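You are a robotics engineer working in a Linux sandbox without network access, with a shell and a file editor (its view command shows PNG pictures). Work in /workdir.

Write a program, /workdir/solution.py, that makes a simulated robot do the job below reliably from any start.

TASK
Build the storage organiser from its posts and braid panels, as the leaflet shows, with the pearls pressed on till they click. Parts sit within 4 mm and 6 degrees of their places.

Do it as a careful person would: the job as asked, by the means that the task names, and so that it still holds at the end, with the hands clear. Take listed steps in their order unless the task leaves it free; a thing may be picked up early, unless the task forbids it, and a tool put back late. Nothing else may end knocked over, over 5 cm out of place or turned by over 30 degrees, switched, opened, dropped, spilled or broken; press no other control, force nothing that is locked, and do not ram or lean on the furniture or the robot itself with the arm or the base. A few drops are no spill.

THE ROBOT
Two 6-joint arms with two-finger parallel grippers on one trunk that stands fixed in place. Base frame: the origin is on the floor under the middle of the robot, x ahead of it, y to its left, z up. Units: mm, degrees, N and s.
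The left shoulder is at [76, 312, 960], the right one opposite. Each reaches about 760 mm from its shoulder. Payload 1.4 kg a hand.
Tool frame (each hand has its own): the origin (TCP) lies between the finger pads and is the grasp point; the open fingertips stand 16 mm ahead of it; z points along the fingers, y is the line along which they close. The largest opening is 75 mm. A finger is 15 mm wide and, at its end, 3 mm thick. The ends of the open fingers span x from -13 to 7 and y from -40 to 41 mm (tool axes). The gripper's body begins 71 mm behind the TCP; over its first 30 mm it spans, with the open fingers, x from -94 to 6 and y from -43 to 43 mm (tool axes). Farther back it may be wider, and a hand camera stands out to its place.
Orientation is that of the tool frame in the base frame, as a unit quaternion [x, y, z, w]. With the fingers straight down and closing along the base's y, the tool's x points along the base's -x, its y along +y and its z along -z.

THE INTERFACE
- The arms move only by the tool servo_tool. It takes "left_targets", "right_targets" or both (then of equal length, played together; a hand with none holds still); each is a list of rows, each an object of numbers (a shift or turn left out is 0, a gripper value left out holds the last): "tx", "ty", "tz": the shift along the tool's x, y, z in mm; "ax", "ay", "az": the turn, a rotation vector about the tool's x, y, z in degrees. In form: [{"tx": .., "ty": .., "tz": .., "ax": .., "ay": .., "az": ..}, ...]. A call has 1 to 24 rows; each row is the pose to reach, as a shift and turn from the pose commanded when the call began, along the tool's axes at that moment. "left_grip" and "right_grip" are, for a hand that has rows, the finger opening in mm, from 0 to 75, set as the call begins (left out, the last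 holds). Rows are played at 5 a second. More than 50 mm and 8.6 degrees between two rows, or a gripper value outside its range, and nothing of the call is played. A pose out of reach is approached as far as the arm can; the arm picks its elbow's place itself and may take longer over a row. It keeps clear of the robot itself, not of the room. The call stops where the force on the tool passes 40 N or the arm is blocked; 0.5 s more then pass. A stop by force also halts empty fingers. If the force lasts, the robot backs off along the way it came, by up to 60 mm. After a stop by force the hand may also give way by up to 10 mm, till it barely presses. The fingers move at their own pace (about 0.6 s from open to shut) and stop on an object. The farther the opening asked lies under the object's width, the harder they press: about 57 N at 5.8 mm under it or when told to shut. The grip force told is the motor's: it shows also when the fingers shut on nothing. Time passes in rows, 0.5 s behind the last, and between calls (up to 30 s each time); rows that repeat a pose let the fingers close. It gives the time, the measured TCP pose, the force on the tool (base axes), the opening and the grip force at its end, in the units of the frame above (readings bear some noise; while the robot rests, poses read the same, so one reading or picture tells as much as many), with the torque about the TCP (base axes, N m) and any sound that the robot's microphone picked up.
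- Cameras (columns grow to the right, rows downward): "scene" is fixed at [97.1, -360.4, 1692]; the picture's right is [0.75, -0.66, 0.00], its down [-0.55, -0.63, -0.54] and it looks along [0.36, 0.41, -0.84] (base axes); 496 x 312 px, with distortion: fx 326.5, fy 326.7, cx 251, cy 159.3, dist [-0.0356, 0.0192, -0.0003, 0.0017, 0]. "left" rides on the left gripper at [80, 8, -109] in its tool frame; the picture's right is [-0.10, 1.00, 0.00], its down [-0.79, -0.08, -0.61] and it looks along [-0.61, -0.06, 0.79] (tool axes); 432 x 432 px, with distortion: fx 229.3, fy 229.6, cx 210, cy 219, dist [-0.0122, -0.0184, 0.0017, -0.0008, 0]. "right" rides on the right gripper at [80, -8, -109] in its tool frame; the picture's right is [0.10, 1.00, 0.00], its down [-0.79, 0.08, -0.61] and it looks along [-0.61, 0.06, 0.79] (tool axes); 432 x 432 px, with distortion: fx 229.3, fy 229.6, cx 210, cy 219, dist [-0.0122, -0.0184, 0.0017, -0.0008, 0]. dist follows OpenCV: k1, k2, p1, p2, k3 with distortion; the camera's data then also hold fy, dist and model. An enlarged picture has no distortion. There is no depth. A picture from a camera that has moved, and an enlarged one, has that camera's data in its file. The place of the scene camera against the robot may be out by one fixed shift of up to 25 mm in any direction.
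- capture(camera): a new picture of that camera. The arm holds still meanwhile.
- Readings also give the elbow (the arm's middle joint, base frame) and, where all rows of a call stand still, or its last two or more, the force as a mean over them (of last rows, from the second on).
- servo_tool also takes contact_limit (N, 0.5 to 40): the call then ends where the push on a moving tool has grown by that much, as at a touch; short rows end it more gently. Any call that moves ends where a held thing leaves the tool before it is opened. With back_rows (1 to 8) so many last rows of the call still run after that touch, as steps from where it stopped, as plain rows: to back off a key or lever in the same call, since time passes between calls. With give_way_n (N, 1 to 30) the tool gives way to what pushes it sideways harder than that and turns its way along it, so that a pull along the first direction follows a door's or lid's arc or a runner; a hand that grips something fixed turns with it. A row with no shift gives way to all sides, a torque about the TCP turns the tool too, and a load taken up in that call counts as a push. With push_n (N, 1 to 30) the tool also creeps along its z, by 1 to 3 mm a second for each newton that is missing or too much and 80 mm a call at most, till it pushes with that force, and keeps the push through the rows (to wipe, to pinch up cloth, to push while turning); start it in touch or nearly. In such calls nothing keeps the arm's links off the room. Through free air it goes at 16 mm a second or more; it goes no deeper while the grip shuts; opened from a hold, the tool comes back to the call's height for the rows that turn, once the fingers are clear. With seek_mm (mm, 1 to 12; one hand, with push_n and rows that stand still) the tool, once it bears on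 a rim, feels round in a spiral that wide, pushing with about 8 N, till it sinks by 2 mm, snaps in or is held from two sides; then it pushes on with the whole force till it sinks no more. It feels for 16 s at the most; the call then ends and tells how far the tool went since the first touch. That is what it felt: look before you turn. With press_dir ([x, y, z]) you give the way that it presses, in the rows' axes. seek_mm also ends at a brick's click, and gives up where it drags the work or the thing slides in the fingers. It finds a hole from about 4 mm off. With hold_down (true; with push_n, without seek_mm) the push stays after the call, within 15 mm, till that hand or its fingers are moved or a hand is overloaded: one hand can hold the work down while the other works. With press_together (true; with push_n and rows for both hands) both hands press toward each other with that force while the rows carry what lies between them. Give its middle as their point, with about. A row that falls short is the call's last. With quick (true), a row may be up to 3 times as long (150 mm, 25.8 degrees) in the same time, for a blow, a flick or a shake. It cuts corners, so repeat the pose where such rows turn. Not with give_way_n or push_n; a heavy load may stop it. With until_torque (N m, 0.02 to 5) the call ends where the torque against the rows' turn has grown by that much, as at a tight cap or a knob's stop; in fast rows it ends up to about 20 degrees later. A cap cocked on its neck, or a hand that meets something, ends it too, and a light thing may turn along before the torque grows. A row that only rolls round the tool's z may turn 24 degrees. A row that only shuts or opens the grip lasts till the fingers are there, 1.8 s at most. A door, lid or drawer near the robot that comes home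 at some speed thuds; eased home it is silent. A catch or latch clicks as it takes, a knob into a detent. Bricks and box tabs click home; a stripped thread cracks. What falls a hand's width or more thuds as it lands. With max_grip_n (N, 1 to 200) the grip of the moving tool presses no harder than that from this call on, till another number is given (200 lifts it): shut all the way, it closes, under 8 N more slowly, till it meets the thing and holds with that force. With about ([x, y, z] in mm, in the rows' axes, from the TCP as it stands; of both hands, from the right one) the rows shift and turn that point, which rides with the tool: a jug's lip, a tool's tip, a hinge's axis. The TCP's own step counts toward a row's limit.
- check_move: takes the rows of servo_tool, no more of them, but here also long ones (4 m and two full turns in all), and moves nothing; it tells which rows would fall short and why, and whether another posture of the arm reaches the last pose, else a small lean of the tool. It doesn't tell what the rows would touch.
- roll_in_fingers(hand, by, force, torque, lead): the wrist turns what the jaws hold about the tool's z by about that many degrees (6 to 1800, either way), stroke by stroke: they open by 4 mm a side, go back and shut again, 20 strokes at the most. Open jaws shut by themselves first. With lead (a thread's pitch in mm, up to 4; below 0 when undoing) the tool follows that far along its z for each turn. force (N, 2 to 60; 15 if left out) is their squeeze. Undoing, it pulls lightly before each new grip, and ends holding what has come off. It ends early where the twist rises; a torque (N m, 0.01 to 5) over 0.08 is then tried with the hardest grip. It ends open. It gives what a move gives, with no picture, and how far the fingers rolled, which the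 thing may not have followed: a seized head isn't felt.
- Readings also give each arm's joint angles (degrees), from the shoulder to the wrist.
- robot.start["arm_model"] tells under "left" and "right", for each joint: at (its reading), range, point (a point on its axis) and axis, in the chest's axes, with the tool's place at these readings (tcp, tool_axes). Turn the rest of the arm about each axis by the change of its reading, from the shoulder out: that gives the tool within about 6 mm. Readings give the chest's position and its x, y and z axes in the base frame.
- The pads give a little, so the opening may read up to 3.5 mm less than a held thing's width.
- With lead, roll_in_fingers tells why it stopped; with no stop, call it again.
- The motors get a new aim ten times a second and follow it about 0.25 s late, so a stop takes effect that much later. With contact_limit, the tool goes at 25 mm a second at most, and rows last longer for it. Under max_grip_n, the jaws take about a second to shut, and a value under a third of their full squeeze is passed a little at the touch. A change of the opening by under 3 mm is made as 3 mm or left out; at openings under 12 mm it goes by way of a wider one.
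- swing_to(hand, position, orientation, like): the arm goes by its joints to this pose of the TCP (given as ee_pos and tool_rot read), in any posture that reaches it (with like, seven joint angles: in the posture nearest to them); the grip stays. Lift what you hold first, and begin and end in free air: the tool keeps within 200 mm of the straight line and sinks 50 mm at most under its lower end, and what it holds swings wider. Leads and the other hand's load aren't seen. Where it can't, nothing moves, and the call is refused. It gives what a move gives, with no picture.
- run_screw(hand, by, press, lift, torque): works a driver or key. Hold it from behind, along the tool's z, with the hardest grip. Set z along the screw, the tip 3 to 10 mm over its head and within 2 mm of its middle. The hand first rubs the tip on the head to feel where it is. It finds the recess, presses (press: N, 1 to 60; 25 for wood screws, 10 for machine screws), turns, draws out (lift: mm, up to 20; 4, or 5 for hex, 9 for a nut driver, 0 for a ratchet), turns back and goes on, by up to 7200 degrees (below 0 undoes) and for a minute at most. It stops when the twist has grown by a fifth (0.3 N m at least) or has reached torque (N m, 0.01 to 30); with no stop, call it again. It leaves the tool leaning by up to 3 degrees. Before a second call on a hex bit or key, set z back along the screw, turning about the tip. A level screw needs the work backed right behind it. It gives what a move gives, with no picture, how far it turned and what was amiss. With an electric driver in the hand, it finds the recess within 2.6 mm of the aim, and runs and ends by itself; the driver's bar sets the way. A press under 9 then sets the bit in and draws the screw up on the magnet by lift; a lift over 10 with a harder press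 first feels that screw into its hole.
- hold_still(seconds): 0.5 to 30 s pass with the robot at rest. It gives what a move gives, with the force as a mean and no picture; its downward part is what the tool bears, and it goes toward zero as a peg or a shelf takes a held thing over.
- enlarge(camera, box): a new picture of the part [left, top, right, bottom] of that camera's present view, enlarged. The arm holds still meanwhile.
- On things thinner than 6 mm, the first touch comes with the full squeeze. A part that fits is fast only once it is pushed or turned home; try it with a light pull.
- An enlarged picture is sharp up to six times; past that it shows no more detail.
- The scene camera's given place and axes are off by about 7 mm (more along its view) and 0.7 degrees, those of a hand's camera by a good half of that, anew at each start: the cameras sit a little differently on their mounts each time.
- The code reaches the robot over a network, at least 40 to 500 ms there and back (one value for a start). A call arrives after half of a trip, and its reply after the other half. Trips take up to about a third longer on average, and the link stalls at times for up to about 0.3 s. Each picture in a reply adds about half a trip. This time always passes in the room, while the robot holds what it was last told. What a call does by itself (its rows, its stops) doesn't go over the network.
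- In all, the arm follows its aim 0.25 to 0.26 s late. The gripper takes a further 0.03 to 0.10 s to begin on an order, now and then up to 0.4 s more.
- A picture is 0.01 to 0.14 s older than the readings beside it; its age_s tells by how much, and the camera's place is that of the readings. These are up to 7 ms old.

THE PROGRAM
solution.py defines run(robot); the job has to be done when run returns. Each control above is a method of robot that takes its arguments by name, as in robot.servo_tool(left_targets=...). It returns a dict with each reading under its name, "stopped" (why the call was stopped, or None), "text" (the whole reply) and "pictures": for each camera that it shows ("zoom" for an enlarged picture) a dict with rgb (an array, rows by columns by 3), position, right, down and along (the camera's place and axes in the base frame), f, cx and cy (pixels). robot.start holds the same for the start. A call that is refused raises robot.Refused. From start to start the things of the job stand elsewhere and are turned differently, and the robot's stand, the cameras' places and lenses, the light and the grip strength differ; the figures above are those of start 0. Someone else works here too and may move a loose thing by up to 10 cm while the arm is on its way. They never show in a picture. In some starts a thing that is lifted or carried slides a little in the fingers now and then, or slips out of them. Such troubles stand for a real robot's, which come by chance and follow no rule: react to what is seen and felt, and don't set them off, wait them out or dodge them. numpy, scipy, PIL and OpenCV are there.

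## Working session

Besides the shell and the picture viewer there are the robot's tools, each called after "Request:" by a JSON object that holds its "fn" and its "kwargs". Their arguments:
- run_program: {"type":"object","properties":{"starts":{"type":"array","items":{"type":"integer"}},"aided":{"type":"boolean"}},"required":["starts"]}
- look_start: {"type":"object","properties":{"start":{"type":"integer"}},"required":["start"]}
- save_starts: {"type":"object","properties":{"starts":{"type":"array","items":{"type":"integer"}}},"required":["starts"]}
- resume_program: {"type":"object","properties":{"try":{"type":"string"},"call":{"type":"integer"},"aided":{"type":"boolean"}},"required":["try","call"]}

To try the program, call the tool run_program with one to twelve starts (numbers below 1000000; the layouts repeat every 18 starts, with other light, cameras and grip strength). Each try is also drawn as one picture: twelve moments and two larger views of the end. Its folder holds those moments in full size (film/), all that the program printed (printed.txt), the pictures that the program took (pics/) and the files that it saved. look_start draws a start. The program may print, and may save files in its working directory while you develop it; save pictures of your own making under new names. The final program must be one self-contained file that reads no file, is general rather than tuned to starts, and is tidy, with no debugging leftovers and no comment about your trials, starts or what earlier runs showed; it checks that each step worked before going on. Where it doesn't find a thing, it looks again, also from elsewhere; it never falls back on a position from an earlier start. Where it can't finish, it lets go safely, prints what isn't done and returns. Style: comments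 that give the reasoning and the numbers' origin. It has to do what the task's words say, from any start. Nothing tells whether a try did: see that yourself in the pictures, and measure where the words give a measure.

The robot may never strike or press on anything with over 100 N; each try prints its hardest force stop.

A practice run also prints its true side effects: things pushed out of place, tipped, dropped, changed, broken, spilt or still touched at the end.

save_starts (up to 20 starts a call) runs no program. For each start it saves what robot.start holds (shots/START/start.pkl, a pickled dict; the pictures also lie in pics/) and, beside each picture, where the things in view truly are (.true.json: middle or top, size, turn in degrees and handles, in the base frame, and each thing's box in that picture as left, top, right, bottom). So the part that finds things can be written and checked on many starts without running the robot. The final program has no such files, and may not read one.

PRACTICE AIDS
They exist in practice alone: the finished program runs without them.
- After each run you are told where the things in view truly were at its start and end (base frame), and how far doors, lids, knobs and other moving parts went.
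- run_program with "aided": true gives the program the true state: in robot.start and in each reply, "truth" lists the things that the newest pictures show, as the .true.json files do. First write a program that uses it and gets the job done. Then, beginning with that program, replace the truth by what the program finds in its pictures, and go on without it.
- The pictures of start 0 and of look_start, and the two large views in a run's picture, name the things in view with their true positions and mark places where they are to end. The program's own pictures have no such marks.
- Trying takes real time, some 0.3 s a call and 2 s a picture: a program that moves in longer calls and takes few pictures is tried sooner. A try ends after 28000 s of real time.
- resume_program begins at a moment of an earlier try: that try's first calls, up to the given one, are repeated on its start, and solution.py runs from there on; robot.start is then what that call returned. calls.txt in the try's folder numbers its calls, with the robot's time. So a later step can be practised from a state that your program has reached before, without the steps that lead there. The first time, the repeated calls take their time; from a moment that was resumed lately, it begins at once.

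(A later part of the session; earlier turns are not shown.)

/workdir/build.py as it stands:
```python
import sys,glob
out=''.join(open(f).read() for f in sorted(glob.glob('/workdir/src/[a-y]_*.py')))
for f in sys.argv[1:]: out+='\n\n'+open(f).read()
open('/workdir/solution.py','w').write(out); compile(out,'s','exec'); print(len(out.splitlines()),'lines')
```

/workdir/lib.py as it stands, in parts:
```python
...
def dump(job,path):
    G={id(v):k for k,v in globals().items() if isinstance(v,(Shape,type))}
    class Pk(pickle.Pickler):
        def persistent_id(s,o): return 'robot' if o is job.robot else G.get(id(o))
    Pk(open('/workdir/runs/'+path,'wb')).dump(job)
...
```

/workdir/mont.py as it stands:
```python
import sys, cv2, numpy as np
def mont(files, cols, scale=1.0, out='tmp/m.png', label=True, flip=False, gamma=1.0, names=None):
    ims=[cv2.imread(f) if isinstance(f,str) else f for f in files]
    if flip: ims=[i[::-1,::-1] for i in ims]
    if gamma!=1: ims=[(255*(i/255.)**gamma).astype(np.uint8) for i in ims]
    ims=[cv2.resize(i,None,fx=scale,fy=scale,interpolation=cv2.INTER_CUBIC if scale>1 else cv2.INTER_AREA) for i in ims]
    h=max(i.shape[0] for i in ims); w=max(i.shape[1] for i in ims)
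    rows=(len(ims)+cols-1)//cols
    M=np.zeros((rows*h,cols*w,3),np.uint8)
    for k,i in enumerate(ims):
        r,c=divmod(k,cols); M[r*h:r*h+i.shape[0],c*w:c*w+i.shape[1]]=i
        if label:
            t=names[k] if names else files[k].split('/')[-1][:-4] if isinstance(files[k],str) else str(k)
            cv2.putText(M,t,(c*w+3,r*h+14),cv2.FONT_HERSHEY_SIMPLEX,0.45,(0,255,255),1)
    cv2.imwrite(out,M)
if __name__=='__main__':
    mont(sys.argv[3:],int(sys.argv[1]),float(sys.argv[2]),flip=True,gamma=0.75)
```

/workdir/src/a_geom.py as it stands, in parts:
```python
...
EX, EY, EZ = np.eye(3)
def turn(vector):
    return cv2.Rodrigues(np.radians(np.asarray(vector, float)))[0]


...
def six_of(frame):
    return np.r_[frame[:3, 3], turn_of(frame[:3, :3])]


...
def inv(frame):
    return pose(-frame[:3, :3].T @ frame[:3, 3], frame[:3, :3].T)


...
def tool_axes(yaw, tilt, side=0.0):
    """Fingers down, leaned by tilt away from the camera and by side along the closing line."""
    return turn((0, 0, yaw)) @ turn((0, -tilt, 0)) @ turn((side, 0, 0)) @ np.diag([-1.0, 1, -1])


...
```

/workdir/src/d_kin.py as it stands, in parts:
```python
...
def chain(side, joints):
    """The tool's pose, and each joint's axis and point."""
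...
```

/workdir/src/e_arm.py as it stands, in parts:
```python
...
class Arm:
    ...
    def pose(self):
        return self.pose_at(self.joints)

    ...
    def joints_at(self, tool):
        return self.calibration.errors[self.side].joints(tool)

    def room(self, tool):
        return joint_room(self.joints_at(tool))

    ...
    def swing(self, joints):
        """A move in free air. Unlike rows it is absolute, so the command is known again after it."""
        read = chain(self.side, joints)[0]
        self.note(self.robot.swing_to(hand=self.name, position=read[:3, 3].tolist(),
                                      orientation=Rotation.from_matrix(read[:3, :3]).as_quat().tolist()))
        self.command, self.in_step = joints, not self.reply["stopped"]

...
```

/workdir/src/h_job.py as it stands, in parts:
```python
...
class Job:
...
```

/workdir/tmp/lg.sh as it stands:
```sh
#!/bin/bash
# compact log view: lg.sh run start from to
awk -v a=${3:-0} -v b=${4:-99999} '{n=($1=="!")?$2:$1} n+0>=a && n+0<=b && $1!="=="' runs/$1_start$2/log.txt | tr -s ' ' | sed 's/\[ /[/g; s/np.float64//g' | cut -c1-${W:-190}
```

Request:
{"fn": "run_program", "kwargs": {"starts": [0,4,7,8,9,15]}}

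```text
start 0: the program ran to its end; ended at 532 s after 328 calls; force stops 0; side effects: none; picture: runs/024_start0/film.png
truly, at the start (base frame, mm): organiser base middle [500.0, 0.0, 757.0], turned -90.0 degrees; corner post middle [550.0, 411.0, 792.0], turned 36.0 degrees; corner post middle [649.0, 318.0, 783.0], turned -102.0 degrees; dark post middle [426.0, 285.0, 788.0], turned -13.0 degrees; dark post middle [504.0, 392.0, 788.0], turned -25.0 degrees; corner post middle [331.0, 265.0, 792.0], turned 146.0 degrees; corner post middle [611.0, 387.0, 792.0], turned 40.0 degrees; braid panel middle [580.0, -210.0, 780.0], turned -90.0 degrees; braid panel middle [515.0, -335.0, 780.0], turned -90.0 degrees; braid panel middle [450.0, -210.0, 780.0], turned -90.0 degrees; braid panel middle [385.0, -335.0, 780.0], turned -90.0 degrees; braid panel middle [450.0, -335.0, 780.0], turned -90.0 degrees; braid panel middle [515.0, -210.0, 780.0], turned -90.0 degrees; handle divider middle [580.0, -335.0, 803.0], turned -90.0 degrees; pearl finial middle [441.0, 429.0, 761.0], turned 15.0 degrees; pearl finial middle [501.0, 348.0, 761.0], turned 123.0 degrees
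truly, at the end (base frame, mm): organiser base middle [369.0, 20.0, 757.0], turned -91.0 degrees; corner post middle [316.0, -79.0, 796.0], turned -1.0 degrees; corner post middle [416.0, -82.0, 796.0], turned 179.0 degrees; dark post middle [418.0, 18.0, 792.0], turned -92.0 degrees; dark post middle [318.0, 21.0, 792.0], turned -91.0 degrees; corner post middle [321.0, 121.0, 796.0], turned 88.0 degrees; corner post middle [421.0, 119.0, 796.0], turned -1.0 degrees; braid panel middle [417.0, -31.0, 796.0], turned -90.0 degrees; braid panel middle [515.0, -335.0, 780.0], turned -90.0 degrees; braid panel middle [450.0, -210.0, 780.0], turned -90.0 degrees; braid panel middle [385.0, -335.0, 780.0], turned -90.0 degrees; braid panel middle [450.0, -335.0, 780.0], turned -90.0 degrees; braid panel middle [515.0, -210.0, 780.0], turned -90.0 degrees; handle divider middle [580.0, -335.0, 803.0], turned -90.0 degrees; pearl finial middle [441.0, 430.0, 761.0], turned 15.0 degrees; pearl finial middle [501.0, 348.0, 761.0], turned 123.0 degrees
STUCK limit 328 1 7

start 4: the program ran to its end; ended at 625 s after 369 calls; force stops 0; side effects: og post is still touched; picture: runs/024_start4/film.png
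truly, at the start (base frame, mm): organiser base middle [500.0, 100.0, 757.0], turned -90.0 degrees; corner post middle [386.0, 199.0, 792.0], turned 54.0 degrees; corner post middle [371.0, 458.0, 792.0], turned 79.0 degrees; dark post middle [367.0, 503.0, 788.0], turned -141.0 degrees; dark post middle [698.0, 459.0, 751.0], turned 113.0 degrees; corner post middle [672.0, 388.0, 751.0], turned -140.0 degrees; corner post middle [482.0, 487.0, 792.0], turned 49.0 degrees; braid panel middle [580.0, -110.0, 780.0], turned -90.0 degrees; braid panel middle [515.0, -235.0, 780.0], turned -90.0 degrees; braid panel middle [450.0, -110.0, 780.0], turned -90.0 degrees; braid panel middle [385.0, -235.0, 780.0], turned -90.0 degrees; braid panel middle [450.0, -235.0, 780.0], turned -90.0 degrees; braid panel middle [515.0, -110.0, 780.0], turned -90.0 degrees; handle divider middle [580.0, -235.0, 803.0], turned -90.0 degrees; pearl finial middle [302.0, 329.0, 761.0], turned -178.0 degrees; pearl finial middle [399.0, 267.0, 761.0], turned -122.0 degrees
truly, at the end (base frame, mm): organiser base middle [368.0, 71.0, 757.0], turned -89.0 degrees; corner post middle [415.0, 172.0, 796.0], turned -89.0 degrees; corner post middle [320.0, -30.0, 796.0], turned 0.0 degrees; dark post middle [317.0, 70.0, 792.0], turned 1.0 degrees; dark post middle [433.0, 80.0, 814.0], turned 92.0 degrees; corner post middle [672.0, 388.0, 751.0], turned -140.0 degrees; corner post middle [420.0, -27.0, 796.0], turned 0.0 degrees; braid panel middle [580.0, -110.0, 780.0], turned -90.0 degrees; braid panel middle [515.0, -235.0, 780.0], turned -90.0 degrees; braid panel middle [450.0, -110.0, 780.0], turned -90.0 degrees; braid panel middle [385.0, -235.0, 780.0], turned -90.0 degrees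; braid panel middle [450.0, -235.0, 780.0], turned -90.0 degrees; braid panel middle [515.0, -110.0, 780.0], turned -90.0 degrees; handle divider middle [580.0, -235.0, 803.0], turned -90.0 degrees; pearl finial middle [302.0, 329.0, 761.0], turned -178.0 degrees; pearl finial middle [399.0, 267.0, 761.0], turned -122.0 degrees
STUCK the post does not go into its hole 369 3 4

start 7: the program ran to its end; ended at 184 s after 127 calls; force stops 0; side effects: og post is still touched; picture: runs/024_start7/film.png
truly, at the start (base frame, mm): organiser base middle [400.0, -50.0, 757.0], turned -90.0 degrees; corner post middle [340.0, 109.0, 792.0], turned 13.0 degrees; corner post middle [573.0, 341.0, 751.0], turned 111.0 degrees; dark post middle [318.0, 178.0, 788.0], turned 119.0 degrees; dark post middle [411.0, 338.0, 788.0], turned -4.0 degrees; corner post middle [565.0, 239.0, 783.0], turned 129.0 degrees; corner post middle [246.0, 226.0, 792.0], turned -122.0 degrees; braid panel middle [480.0, -260.0, 780.0], turned -90.0 degrees; braid panel middle [415.0, -385.0, 780.0], turned -90.0 degrees; braid panel middle [350.0, -260.0, 780.0], turned -90.0 degrees; braid panel middle [285.0, -385.0, 780.0], turned -90.0 degrees; braid panel middle [350.0, -385.0, 780.0], turned -90.0 degrees; braid panel middle [415.0, -260.0, 780.0], turned -90.0 degrees; handle divider middle [480.0, -385.0, 803.0], turned -90.0 degrees; pearl finial middle [514.0, 191.0, 761.0], turned -7.0 degrees; pearl finial middle [277.0, 306.0, 761.0], turned -117.0 degrees
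truly, at the end (base frame, mm): organiser base middle [400.0, -50.0, 757.0], turned -90.0 degrees; corner post middle [340.0, 109.0, 792.0], turned 13.0 degrees; corner post middle [218.0, -42.0, 779.0], turned -68.0 degrees; dark post middle [318.0, 178.0, 788.0], turned 119.0 degrees; dark post middle [411.0, 338.0, 788.0], turned -4.0 degrees; corner post middle [565.0, 239.0, 783.0], turned 129.0 degrees; corner post middle [246.0, 226.0, 792.0], turned -122.0 degrees; braid panel middle [480.0, -260.0, 780.0], turned -90.0 degrees; braid panel middle [415.0, -385.0, 780.0], turned -90.0 degrees; braid panel middle [350.0, -260.0, 780.0], turned -90.0 degrees; braid panel middle [285.0, -385.0, 780.0], turned -90.0 degrees; braid panel middle [350.0, -385.0, 780.0], turned -90.0 degrees; braid panel middle [415.0, -260.0, 780.0], turned -90.0 degrees; handle divider middle [480.0, -385.0, 803.0], turned -90.0 degrees; pearl finial middle [514.0, 191.0, 761.0], turned -7.0 degrees; pearl finial middle [277.0, 306.0, 761.0], turned -117.0 degrees
STUCK the left arm did not get there: out of reach 127 3 0

start 8: the program ran to its end; ended at 229 s after 166 calls; force stops 0; side effects: og pearl is still touched; picture: runs/024_start8/film.png
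truly, at the start (base frame, mm): organiser base middle [500.0, 50.0, 757.0], turned -90.0 degrees; corner post middle [451.0, 444.0, 792.0], turned -8.0 degrees; corner post middle [400.0, 387.0, 792.0], turned 95.0 degrees; dark post middle [531.0, 416.0, 788.0], turned -155.0 degrees; dark post middle [409.0, 244.0, 788.0], turned 170.0 degrees; corner post middle [597.0, 453.0, 792.0], turned 90.0 degrees; corner post middle [326.0, 151.0, 792.0], turned -96.0 degrees; braid panel middle [580.0, -160.0, 780.0], turned -90.0 degrees; braid panel middle [515.0, -285.0, 780.0], turned -90.0 degrees; braid panel middle [450.0, -160.0, 780.0], turned -90.0 degrees; braid panel middle [385.0, -285.0, 780.0], turned -90.0 degrees; braid panel middle [450.0, -285.0, 780.0], turned -90.0 degrees; braid panel middle [515.0, -160.0, 780.0], turned -90.0 degrees; handle divider middle [580.0, -285.0, 803.0], turned -90.0 degrees; pearl finial middle [396.0, 105.0, 761.0], turned -52.0 degrees; pearl finial middle [342.0, 336.0, 761.0], turned 119.0 degrees
truly, at the end (base frame, mm): organiser base middle [500.0, 50.0, 757.0], turned -90.0 degrees; corner post middle [451.0, 444.0, 792.0], turned -8.0 degrees; corner post middle [400.0, 387.0, 792.0], turned 95.0 degrees; dark post middle [450.0, 50.0, 792.0], turned 180.0 degrees; dark post middle [409.0, 244.0, 788.0], turned 170.0 degrees; corner post middle [597.0, 453.0, 792.0], turned 90.0 degrees; corner post middle [326.0, 151.0, 792.0], turned -96.0 degrees; braid panel middle [580.0, -160.0, 780.0], turned -90.0 degrees; braid panel middle [515.0, -285.0, 780.0], turned -90.0 degrees; braid panel middle [450.0, -160.0, 780.0], turned -90.0 degrees; braid panel middle [385.0, -285.0, 780.0], turned -90.0 degrees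; braid panel middle [450.0, -285.0, 780.0], turned -90.0 degrees; braid panel middle [515.0, -160.0, 780.0], turned -90.0 degrees; handle divider middle [580.0, -285.0, 803.0], turned -90.0 degrees; pearl finial middle [322.0, 248.0, 794.0], turned 122.0 degrees; pearl finial middle [342.0, 336.0, 761.0], turned 119.0 degrees
STUCK the left arm did not get there: out of reach 166 3 1

start 9: the program ran to its end; ended at 219 s after 158 calls; force stops 0; side effects: none; picture: runs/024_start9/film.png
truly, at the start (base frame, mm): organiser base middle [449.0, -53.0, 757.0], turned -91.0 degrees; corner post middle [407.0, 229.0, 792.0], turned -48.0 degrees; corner post middle [369.0, 288.0, 792.0], turned -105.0 degrees; dark post middle [429.0, 339.0, 788.0], turned -56.0 degrees; dark post middle [603.0, 248.0, 779.0], turned -151.0 degrees; corner post middle [274.0, 203.0, 792.0], turned 161.0 degrees; corner post middle [406.0, 148.0, 792.0], turned 6.0 degrees; braid panel middle [525.0, -265.0, 780.0], turned -91.0 degrees; braid panel middle [458.0, -389.0, 780.0], turned -91.0 degrees; braid panel middle [395.0, -263.0, 780.0], turned -91.0 degrees; braid panel middle [328.0, -386.0, 780.0], turned -91.0 degrees; braid panel middle [393.0, -387.0, 780.0], turned -91.0 degrees; braid panel middle [460.0, -264.0, 780.0], turned -91.0 degrees; handle divider middle [523.0, -390.0, 803.0], turned -91.0 degrees; pearl finial middle [294.0, 72.0, 761.0], turned 9.0 degrees; pearl finial middle [280.0, 313.0, 761.0], turned -134.0 degrees
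truly, at the end (base frame, mm): organiser base middle [449.0, -53.0, 757.0], turned -91.0 degrees; corner post middle [407.0, 229.0, 792.0], turned -48.0 degrees; dark post middle [399.0, -52.0, 792.0], turned 177.0 degrees; corner post middle [274.0, 203.0, 792.0], turned 161.0 degrees; corner post middle [406.0, 148.0, 792.0], turned 6.0 degrees; braid panel middle [525.0, -265.0, 780.0], turned -91.0 degrees; braid panel middle [458.0, -389.0, 780.0], turned -91.0 degrees; braid panel middle [395.0, -263.0, 780.0], turned -91.0 degrees; braid panel middle [328.0, -386.0, 780.0], turned -91.0 degrees; braid panel middle [393.0, -387.0, 780.0], turned -91.0 degrees; braid panel middle [460.0, -264.0, 780.0], turned -91.0 degrees; handle divider middle [523.0, -390.0, 803.0], turned -91.0 degrees; pearl finial middle [294.0, 72.0, 761.0], turned 9.0 degrees; pearl finial middle [332.0, 5.0, 761.0], turned -84.0 degrees; black work board middle [404.0, -53.0, 752.0], turned -91.0 degrees
STUCK the left arm did not get there: out of reach 158 3 1

start 15: the program ran to its end; ended at 450 s after 293 calls; force stops 0; side effects: og post is still touched; picture: runs/024_start15/film.png
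truly, at the start (base frame, mm): organiser base middle [550.0, 0.0, 757.0], turned -90.0 degrees; corner post middle [691.0, 250.0, 783.0], turned -116.0 degrees; corner post middle [497.0, 374.0, 792.0], turned -48.0 degrees; dark post middle [395.0, 151.0, 788.0], turned -117.0 degrees; dark post middle [494.0, 263.0, 788.0], turned -66.0 degrees; corner post middle [377.0, 199.0, 792.0], turned 27.0 degrees; braid panel middle [630.0, -210.0, 780.0], turned -90.0 degrees; braid panel middle [565.0, -335.0, 780.0], turned -90.0 degrees; braid panel middle [500.0, -210.0, 780.0], turned -90.0 degrees; braid panel middle [435.0, -335.0, 780.0], turned -90.0 degrees; braid panel middle [500.0, -335.0, 780.0], turned -90.0 degrees; braid panel middle [565.0, -210.0, 780.0], turned -90.0 degrees; handle divider middle [630.0, -335.0, 803.0], turned -90.0 degrees; pearl finial middle [418.0, 53.0, 761.0], turned 104.0 degrees; pearl finial middle [505.0, 316.0, 761.0], turned -9.0 degrees; pearl finial middle [416.0, 329.0, 761.0], turned -74.0 degrees
truly, at the end (base frame, mm): organiser base middle [419.0, -1.0, 757.0], turned -90.0 degrees; corner post middle [463.0, -112.0, 816.0], turned 179.0 degrees; corner post middle [497.0, 374.0, 792.0], turned -48.0 degrees; dark post middle [395.0, 151.0, 788.0], turned -117.0 degrees; dark post middle [369.0, -1.0, 792.0], turned -180.0 degrees; corner post middle [688.0, 311.0, 783.0], turned 172.0 degrees; corner post middle [377.0, 199.0, 792.0], turned 27.0 degrees; braid panel middle [630.0, -210.0, 780.0], turned -90.0 degrees; braid panel middle [565.0, -335.0, 780.0], turned -90.0 degrees; braid panel middle [500.0, -210.0, 780.0], turned -90.0 degrees; braid panel middle [435.0, -335.0, 780.0], turned -90.0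 degrees; braid panel middle [500.0, -335.0, 780.0], turned -90.0 degrees; braid panel middle [565.0, -210.0, 780.0], turned -90.0 degrees; handle divider middle [630.0, -335.0, 803.0], turned -90.0 degrees; pearl finial middle [585.0, 385.0, 761.0], turned -136.0 degrees; pearl finial middle [440.0, 242.0, 764.0], turned 18.0 degrees
STUCK the post does not go into its hole 293 3 1
```

```bash
cd /workdir; for s in 0 4 7 8 9 15; do echo S$s; grep -E ' post \[|TROUBLE|!|seated|find base' runs/024_start$s/log.txt | grep -v PLAN | python3 -c "
import sys,re
for l in sys.stdin: print(re.sub(r'(\d\.\d)\d+',r'\1',re.sub(r' +',' ',l.strip()).replace('[ ','[').replace(' ]',']'))[:210])"; done
```

```text
S0
109 post [-65.2 1.6] [1. 1.9 -2.9] [2.9 1.1 2.] 0.7 side [0.3 -1.4 3.3] down [0.8 -1.3 4.2] 2.2 up [-0.1 -1.5 7.8] home [1.6 -0.9 11.] 6.7
111 seated [-1.1 0.2 -0.3 0.4 1.2 -0.5]
148 post [-1.1 -137.8] [2.7 1.7 -2.3] [2.7 1.4 -1.3] 10.3 [2.8 0.3 -0.8] side [1.4 -2.1 -0.7] down [1.5 -2.7 0.1] 13.2
156 post [-1.7 -138.6] [1.9 1.7 -3.5] [1.7 1.5 0.3] 5.7 [1.9 0.6 0.4] side [0.3 -1.5 0.2] down [0.4 -2.1 1.2] 9.2
166 post [0.2 -81.1] [3.1 0.4 -7.3] [0.8 2.5 3.] 0.2 side [-1.7 -0.7 3.7] down [-1.9 -0.8 3.7] 1.6 up [-1.6 -1.2 6.5] home [-1.6 0.8 11.4] 7.4
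168 seated [-0.2 0.6 0. -0.6 0.3 0.1]
190 post [-63.1 1.8] [0.6 1.6 -1.5] [1.7 2.5 0.5] 0.8 [2.7 2.1 2.8] side [-2.9 -1.7 3.] down [-2.5 -1.7 3.5] 4.4 up [-1.8 -0.4 8.] home [0.2 -0.8 13.5] 9.1
192 seated [-0.9 0.2 -0.1 0.2 0.3 0.1]
213 post [-41.4 2.6] [1. 3.3 -4.3] [2.2 1.5 1.5] 0.5 side [-0.2 -1.3 2.9] down [-0.9 -0.5 3.8] 2.6 up [-1.5 -0.4 5.7] home [-0.5 -0.8 12.3] 5.7
215 seated [-1.6 -0.5 0.2 0.1 0.2 0.5]
237 post [-40.4 2.3] [0.6 3. -4.8] [2.3 1.1 2.] 0.4 side [-0.7 -1.2 4.1] down [-0.6 -1.2 4.7] 3.4 up [-1.2 -0.9 9.7] home [0.5 -0.7 12.] 6.2
239 seated [0.4 0.5 -0.1 -0.2 -0.9 -0.5]
259 post [-41.7 -3.2] [0.3 2.7 -3.7] [3.7 1.6 2.5] 2.8 side [2.2 0. 2.9] down [-0.7 -0.6 4.5] 2.3 up [-1.6 -0.7 7.3] home [0.7 -0.2 12.4] 11.4
261 seated [-1.3 0.8 1. 0.4 0.1 0.]
290 seated [0.6 -4.3 2.2 -1.1 0.3 -0.]
290 TROUBLE the red panel does not sit in its place
306 find base 0.8 4168 [1.6 1.9 -0. 0. 0. -0.1]
326 seated [0.7 -3.2 1.8 -1.6 0.5 -0.5]
S4
111 post [1.7 -20.1] [3.6 1.3 -4.6] [0.5 3.3 3.3] 0.7 side [-1.8 0.1 4.5] down [-1.6 -0.6 5.1] 0.7 up [-1.2 -2.3 5.8] home [-0.7 -0.8 12.7] 1.5
113 seated [-0. -0.8 -0.6 -0.2 -0.2 0.7]
137 post [-43.4 4.6] [2.2 3.2 -2.5] [2.2 3. 1.4] 4.8 side [-0.6 -1.2 3.2] down [0. -1.6 4.8] -0.7 up [-0.9 -3. 5.7] home [0.2 -2.5 11.2] 8.3
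139 seated [-1.3 0.1 -0.3 -0.1 0.3 0.6]
180 post [-37.4 3.1] [0.8 2.3 -3.6] [2.9 0.6 2.] 1.8 side [1.3 -1.4 3.5] down [1.3 -1.4 3.6] 2.0 up [1.2 -0.9 6.8] home [2. -1. 10.1] 6.0
182 seated [-1.4 0.4 0.2 0.1 1. -0.7]
204 post [-39. -3.2] [1.6 3.4 -2.7] [2.7 2.1 1.8] 1.5 side [0.9 -0.8 2.7] down [1.1 -0.8 3.1] 2.2 up [0.2 -0.4 5.2] home [2. -0.2 11.3] 9.3
206 seated [-0.9 -0.1 -0.2 0.1 0.7 -0.2]
242 post [-213.6 5.4] [0.6 3.1 -2.3] [2.6 2.1 1.2] 2.0 side [-0.6 -4.8 1.] down [-1.8 -5.9 2.2] 6.0
250 post [-211.5 5.2] [1.6 2. -3.2] [2.5 0.6 0.4] 1.4 [2.7 0.3 2.3] side [-0.4 -2.5 1.8] down [-1.1 -3.1 2.1] 2.3
259 post [-195.9 5.6] [1. 2.9 -3.6] [2.6 1.9 1.8] 2.2 side [0.1 -1.8 1.2] down [-1.7 -0.9 2.8] 1.4
266 post [-195.9 5.] [0.8 2.6 -2.4] [1.8 1.1 1.8] 2.4 side [0.3 -1.3 1.6] down [-2.2 -1. 2.4] 1.9
267 TROUBLE the post does not go into its hole
283 find base 0.8 3023 [-1.6 0.3 -0. -0. -0. -0.7]
294 post [-228.2 4.2] [-0.2 3. -3.7] [1. 2.8 0.7] 0.2 [1.3 2.1 1.8] side [0.5 -1.8 1.9] down [-0.7 -1.7 2.8] 3.5
302 post [-225.7 4.3] [-0.2 2.2 -4.1] [2.1 0.9 2.] 0.6 side [0.7 -1.5 2.] down [0. -1.4 2.3] 3.3
311 post [-205.2 4.2] [0.3 2.2 -2.2] [1.4 0.9 1.5] 2.1 side [-0.9 -2.8 1.5] down [-2.2 -2.4 2.1] 2.8
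317 post [-204.4 3.9] [0.7 3.5 -5.8] [3.9 1.6 1.4] 1.7 side [0.7 -2.5 1.7] down [-0. -1.8 2.3] 2.9
318 TROUBLE the post does not go into its hole
334 find base 0.8 3025 [-2.4 0.1 -0. -0. -0. -0.5]
344 post [-228.9 3.] [1.1 2.2 -3.3] [2.7 1. 2.4] 2.2 side [0.3 -2.7 1.7] down [-2. -4.1 1.6] 4.5
351 post [-230.2 2.8] [1. 2.6 -4.] [2.6 0.8 1.4] 2.6 side [0.4 -2.8 2.] down [-1.6 -3.8 2.4] 3.8
360 post [-205.6 4.5] [0.7 3.4 -2.5] [3.1 2.2 1.8] 2.5 side [0.8 -2.1 1.4] down [-0.3 -1.7 2.2] 2.5
368 post [-205.9 3.9] [0.2 1.8 -2.2] [1. 1. 0.7] 1.0 [1.6 0.9 1.8] side [-0.9 -0.7 1.1] down [-1.6 -1.6 2.4] 9.4
369 TROUBLE the post does not go into its hole
S7
! 101 servo_tool ["left hand out of reach, approached as far as the arm can: row 3 (row 3: the arm would meet the robot's body; short by 7.0 mm and 0.0 degrees)"]
101 TROUBLE the left arm did not get there: out of reach
! 106 servo_tool ['left hand out of reach, approached as far as the arm can: row 11 (row 11: joint 4 at its end (1 is at the shoulder); short by 11.0 mm and 4.0 degrees)']
106 TROUBLE the left arm did not get there: out of reach
121 find base 0.7 502 [-0.6 0.1 -0. 0. 0. -0.]
! 127 servo_tool ["left hand out of reach, approached as far as the arm can: row 3 (row 3: the arm would meet the robot's body; short by 6.0 mm and 0.0 degrees)"]
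127 TROUBLE the left arm did not get there: out of reach
S8
109 post [-41.3 2.8] [1. 1.9 -2.9] [1.9 2.7 1.9] 0.4 side [-0.3 -0.4 2.3] down [0.4 -1.5 4.3] 0.7 up [0.2 -1.1 8.5] home [1.7 -1.2 11.9] 5.5
111 seated [-0.9 0.4 -0.2 -0.2 0.4 0.2]
! 125 servo_tool ["left hand out of reach, approached as far as the arm can: row 6 (row 6: the arm would meet the robot's body; short by 16.0 mm and 0.0 degrees)"]
125 TROUBLE the left arm did not get there: out of reach
143 find base 0.8 1280 [1.1 -2.6 -0. 0. -0.1 -0.2]
! 146 servo_tool ["left hand out of reach, approached as far as the arm can: row 4 (row 4: the arm would meet the robot's body; short by 13.0 mm and 0.0 degrees)"]
146 TROUBLE the left arm did not get there: out of reach
163 find base 0.8 1291 [-0.1 0. -0. 0. -0.1 0.]
! 166 servo_tool ["left hand out of reach, approached as far as the arm can: row 4 (row 4: the arm would meet the robot's body; short by 15.0 mm and 0.0 degrees)"]
166 TROUBLE the left arm did not get there: out of reach
S9
120 post [-60. 2.6] [0.4 3.1 -3.3] [2.2 1.9 2.6] 1.7 side [-0.1 -1.1 4.1] down [0. -1. 4.2] 2.1 up [-0.5 -1. 4.8] home [0.9 -0.6 11.2] 5.2
122 seated [-0.5 0.1 -0.5 0.3 0.1 -0.6]
! 126 servo_tool ["left hand out of reach, approached as far as the arm can: row 9 (row 9: the arm would meet the robot's body; short by 10.0 mm and 2.0 degrees)"]
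126 TROUBLE the left arm did not get there: out of reach
141 find base 0.7 883 [0.4 -1.5 -0. -0.1 -0. -0.2]
! 142 servo_tool ["left hand out of reach, approached as far as the arm can: row 17 (row 17: the arm would meet the robot's body; short by 4.0 mm and 7.0 degrees)"]
142 TROUBLE the left arm did not get there: out of reach
157 find base 0.7 859 [0.2 -0. -0. -0.1 -0. 0.]
! 158 servo_tool ["left hand out of reach, approached as far as the arm can: row 17 (row 17: the arm would meet the robot's body; short by 4.0 mm and 7.0 degrees)"]
158 TROUBLE the left arm did not get there: out of reach
S15
109 post [-43.8 0.8] [1.6 1.7 -2.4] [2. 1.3 1.4] 0.4 side [-3.9 -2.3 3.5] down [-3.9 -2.4 3.7] 2.6 home [-2.6 -0.7 12.5] 0.6
111 seated [-0.2 -0.3 -0.8 -0.1 -0.6 0.1]
164 post [0.5 -151.3] [2.3 1.6 -3.4] [2.5 1.8 0.4] 1.4 [2.7 2. 0.8] side [0.4 -0.1 1.] down [0.6 0.1 2.2] 7.0
171 post [1.7 -152.8] [2.8 1.2 -2.4] [1.2 2. 2.8] 1.3 side [-1.4 -0.1 2.4] down [-1.9 -0.5 2.8] 3.1
180 post [1.1 -148.1] [3.6 0.1 -4.2] [3.2 0.3 -0.] 5.3 [3.3 -0.3 0.3] side [1.4 -2.8 0.4] down [1.5 -4.3 1.7] 9.9
187 post [1.4 -149.4] [2.3 0.8 -3.9] [0.8 0.8 0.2] 6.3 [1.3 1. 1.] side [0.1 0.4 1.1] down [0.1 0.5 2.3] 10.2
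188 TROUBLE the post does not go into its hole
204 find base 0.7 1070 [-2.8 -2. -0.1 0. -0.1 -0.2]
216 post [2.2 -152.3] [2.3 1. -3.6] [2.6 0.3 -0.1] 3.8 [2.6 -0.2 0.1] side [0.6 -2.8 0.2] down [0.3 -3.5 1.4] 9.2
224 post [1.8 -149.7] [3.3 0.5 -3.3] [3.5 -0.2 -0.6] 5.1 [3.8 -0.6 -0.1] side [2.3 -4. -0.2] down [2. -4.8 0.7] 8.9
233 post [0.5 -145.3] [2.9 0.1 -4.3] [2.4 0.1 0.] 4.2 [2.7 -0.3 0.4] side [1. -2.9 -0.] down [1.1 -3.9 1.2] 8.3
240 post [1.2 -146.5] [2.8 0.5 -4.1] [2.3 1.1 -0.] 3.3 [2.7 0.9 0.5] side [0.2 -2.3 0.3] down [0.4 -3.5 1.3] 9.0
241 TROUBLE the post does not go into its hole
257 find base 0.7 1082 [-2.9 -1.8 -0.1 0. -0.1 -0.1]
269 post [1.3 -148.4] [3. 0.2 -4.1] [2.8 0.6 -0.3] 5.5 [3.3 0.2 -0.] side [0.7 -2.9 0.] down [1.2 -4.1 1.1] 10.0
276 post [2.1 -150.2] [3. 0.5 -3.4] [1.9 1. -0.3] 3.1 [2.6 1.1 0.3] side [0.6 -2.5 0.4] down [0.6 -3.1 1.4] 9.4
285 post [1.1 -146.3] [2.1 1.8 -3.5] [2.3 0.8 -0.8] 3.1 [2.2 0.3 0.1] side [0.6 -2.6 -0.3] down [0.8 -3.6 1.] 12.1
292 post [0.9 -148.4] [2.4 1.4 -2.8] [3.3 0.4 -0.8] 2.6 [4.1 -0.6 -0.2] side [1.5 -3.8 -0.4] down [1.2 -4.2 0.6] 7.7
293 TROUBLE the post does not go into its hole
```

```bash
cd /workdir; sed -i 's/flip=True,gamma=0.75/flip=False,gamma=0.9/' mont.py; W=200 tmp/lg.sh 024 15 140 172;  W=200 tmp/lg.sh 024 0 262 292; ls runs/024_start15/d01[5-7]* runs/024_start0/d02[7-9]* | xargs -n1 basename | tr '\n' ' '
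```

```text
 146 inspect 0.88 214 0.00 0 [1.5 0.8 0.6 -0.4 -0.2 -0.1] 
 146 PLAN light post [696. 247. 782.] 0 left insert_post cost 21 tilt 40 skew 0 [50. -100.]
 150 refind 0.92 221 [-0.8 2.7 0.4 0.3 0.1 -0.3]
 153 took light post 21.0 [-1.4 0.1 0.5 -0. 0. -0.3]
 158 inspect 0.98 48 0.87 142 [-0. 0.7 -0.6 0.5 0.2 -0. ] [0.4 3.2 1.8 8.3 -0.6 -0.9]
 160 inspect 1.00 18 0.93 78 [0. -0.3 -0. 0. 0. -0. ] [-0.1 -0.8 -0.3 0.2 0.1 -0.2]
 164 post [0.5 -151.3] [2.3 1.6 -3.4] [2.5 1.8 0.4] 1.4 [2.7 2. 0.8] side [0.4 -0.1 1. ] down [0.6 0.1 2.2] 7.0
 167 inspect 0.95 20 0.77 64 [-0.2 0.5 -0.1 0. 0. 0. ] [0.1 -1.1 -0.7 0.1 0.2 -0. ]
 171 post [1.7 -152.8] [2.8 1.2 -2.4] [1.2 2. 2.8] 1.3 side [-1.4 -0.1 2.4] down [-1.9 -0.5 2.8] 3.1
 263 PLAN red panel [582. -209. 778.] 2 right insert_panel cost 6 tilt 18 skew 0 [50. -50.]
 267 refind 0.64 100 [10.1 -0.1 -0.5 0. -1.7 -0.3]
 270 took red panel 5.5 [-1.2 -0.8 0.4 0.3 0.1 -0.3]
 278 inspect 0.91 1143 0.87 216 [-0.6 -1.8 0.7 0.2 0.2 -0.3] [-1.8 0.1 2.5 0.2 2.8 -0.9]
 281 inspect 0.91 1062 0.85 223 [0.6 -1.3 0. 0.1 0. -0.1] [-0.1 0.2 -0. 0.1 0.2 -0.1]
 286 inspect 0.90 1000 0.82 185 [0.3 -0.3 0. 0. -0.1 -0.1] [0.1 -0.2 0.5 0.2 -0.1 -0.1]
 286 panel [-0. 0.3 0.1 0.3] [-2.5 -2.6] [-7.4 -7.6] [-7.3 -7.1]
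 287 panel home [-66.5 -66.5] [-3.4 -2.9 8.2]
 290 inspect 0.91 1304 0.67 28 [-1.9 0.1 -0.6 -0.1 0.1 0.3] [0.3 -4.8 1.7 -1.1 0. 0. ]
 290 seated [0.6 -4.3 2.2 -1.1 0.3 -0. ]
 290 TROUBLE the red panel does not sit in its place
d0278a.jpg d0278b.jpg d0281a.jpg d0281b.jpg d0286a.jpg d0286b.jpg d0290a.jpg d0290b.jpg d0150a.jpg d0158a.jpg d0160a.jpg d0167a.jpg d0174a.jpg d0176a.jpg 
```

```bash
cd /workdir; python3 mont.py 3 0.8 runs/024_start15/d0150a.jpg runs/024_start15/d0158a.jpg runs/024_start15/d0160a.jpg runs/024_start0/d0267a.jpg runs/024_start0/d0290a.jpg runs/024_start0/d0290b.jpg
```

```text
(no output)
```

View /workdir/tmp/m.png

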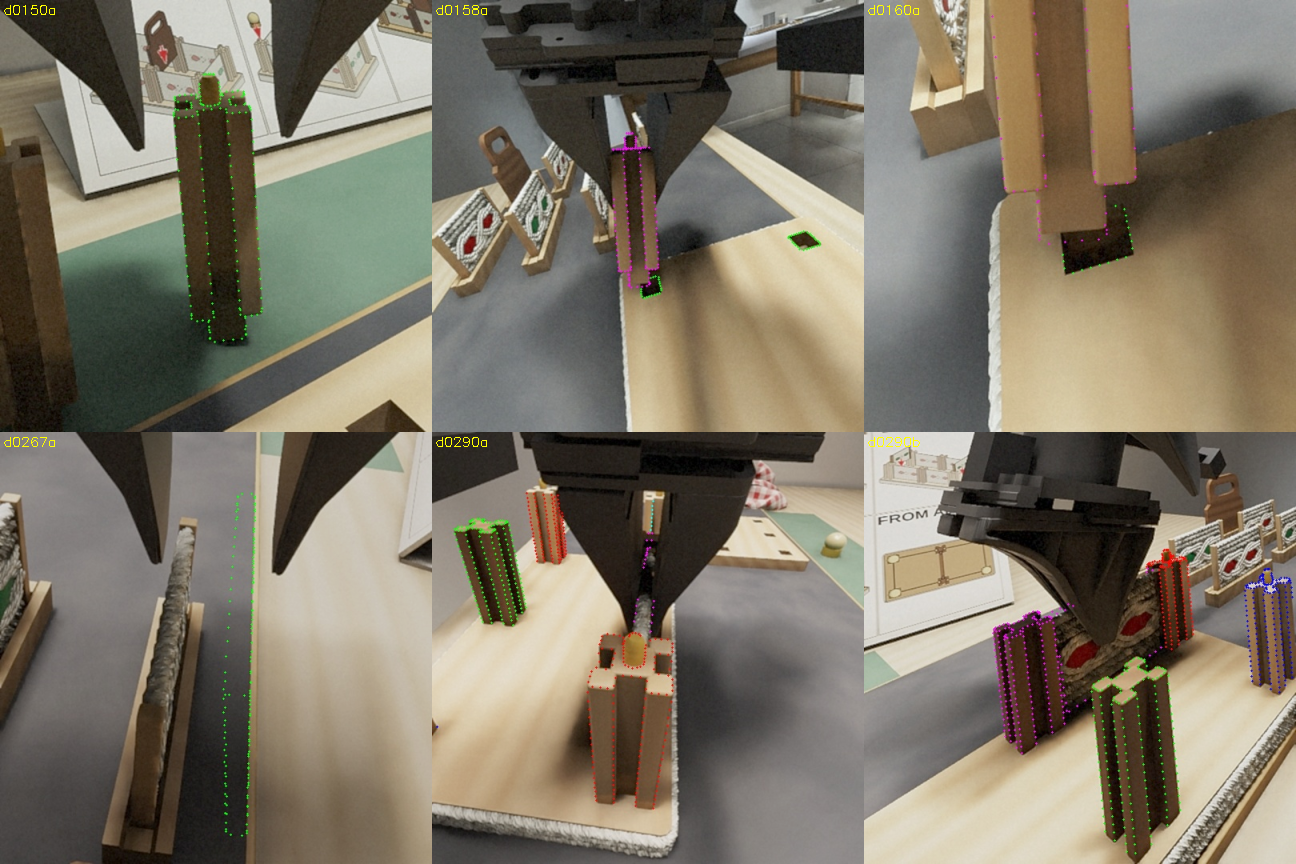

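```bash
cd /workdir; cat > exp/k2.py <<'E'
def run(robot):
    job=Job(robot); arm=job.left; out=[]
    job.right.swing(job.right.joints_at(job.right.home)); arm.swing(arm.joints_at(pose((400,300,950),tool_axes(0,20))))
    back=inv(chain(1,arm.command)[0])
    for y,z,tilt,yaw in itertools.product((-60,20,100,180,240,300,380,480),(765,840,960),(-20,10,30,45,60),(-45,0,45)):
        bearing=np.degrees(np.arctan2(y-300,340))
        R=tool_axes(yaw+bearing,tilt); d=turn((0,0,bearing))@EX; S=np.array([60,300,z])
        for r in range(560,300,-20):
            a=pose(S+r*d,R)
            if arm.room(a)>4: break
        else: continue
        b=pose(S+60*d,R)
        rows=[dict(zip(("tx","ty","tz","ax","ay","az"),six_of(back@t).tolist())) for t in (a,b)]
        out.append((a,b,robot.check_move(left_targets=rows)['text']))
    pickle.dump(out,open('probe.pkl','wb'))
E
python3 build.py exp/common.py exp/k2.py
```

```text
2184 lines
```

Request:
{"fn": "run_program", "kwargs": {"starts": [8]}}

```text
start 8: the program ran to its end; ended at 27 s after 338 calls; force stops 0; side effects: none; picture: runs/025_start8/film.png
truly, at the start (base frame, mm): organiser base middle [500.0, 50.0, 757.0], turned -90.0 degrees; corner post middle [451.0, 444.0, 792.0], turned -8.0 degrees; corner post middle [400.0, 387.0, 792.0], turned 95.0 degrees; dark post middle [531.0, 416.0, 788.0], turned -155.0 degrees; dark post middle [409.0, 244.0, 788.0], turned 170.0 degrees; corner post middle [597.0, 453.0, 792.0], turned 90.0 degrees; corner post middle [326.0, 151.0, 792.0], turned -96.0 degrees; braid panel middle [580.0, -160.0, 780.0], turned -90.0 degrees; braid panel middle [515.0, -285.0, 780.0], turned -90.0 degrees; braid panel middle [450.0, -160.0, 780.0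], turned -90.0 degrees; braid panel middle [385.0, -285.0, 780.0], turned -90.0 degrees; braid panel middle [450.0, -285.0, 780.0], turned -90.0 degrees; braid panel middle [515.0, -160.0, 780.0], turned -90.0 degrees; handle divider middle [580.0, -285.0, 803.0], turned -90.0 degrees; pearl finial middle [396.0, 105.0, 761.0], turned -52.0 degrees; pearl finial middle [342.0, 336.0, 761.0], turned 119.0 degrees
truly, at the end (base frame, mm): organiser base middle [500.0, 50.0, 757.0], turned -90.0 degrees; corner post middle [451.0, 444.0, 792.0], turned -8.0 degrees; corner post middle [400.0, 387.0, 792.0], turned 95.0 degrees; dark post middle [531.0, 416.0, 788.0], turned -155.0 degrees; dark post middle [409.0, 244.0, 788.0], turned 170.0 degrees; corner post middle [597.0, 453.0, 792.0], turned 90.0 degrees; corner post middle [326.0, 151.0, 792.0], turned -96.0 degrees; braid panel middle [580.0, -160.0, 780.0], turned -90.0 degrees; braid panel middle [515.0, -285.0, 780.0], turned -90.0 degrees; braid panel middle [450.0, -160.0, 780.0], turned -90.0 degrees; braid panel middle [385.0, -285.0, 780.0], turned -90.0 degrees; braid panel middle [450.0, -285.0, 780.0], turned -90.0 degrees; braid panel middle [515.0, -160.0, 780.0], turned -90.0 degrees; handle divider middle [580.0, -285.0, 803.0], turned -90.0 degrees; pearl finial middle [396.0, 105.0, 761.0], turned -52.0 degrees; pearl finial middle [342.0, 336.0, 761.0], turned 119.0 degrees
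```

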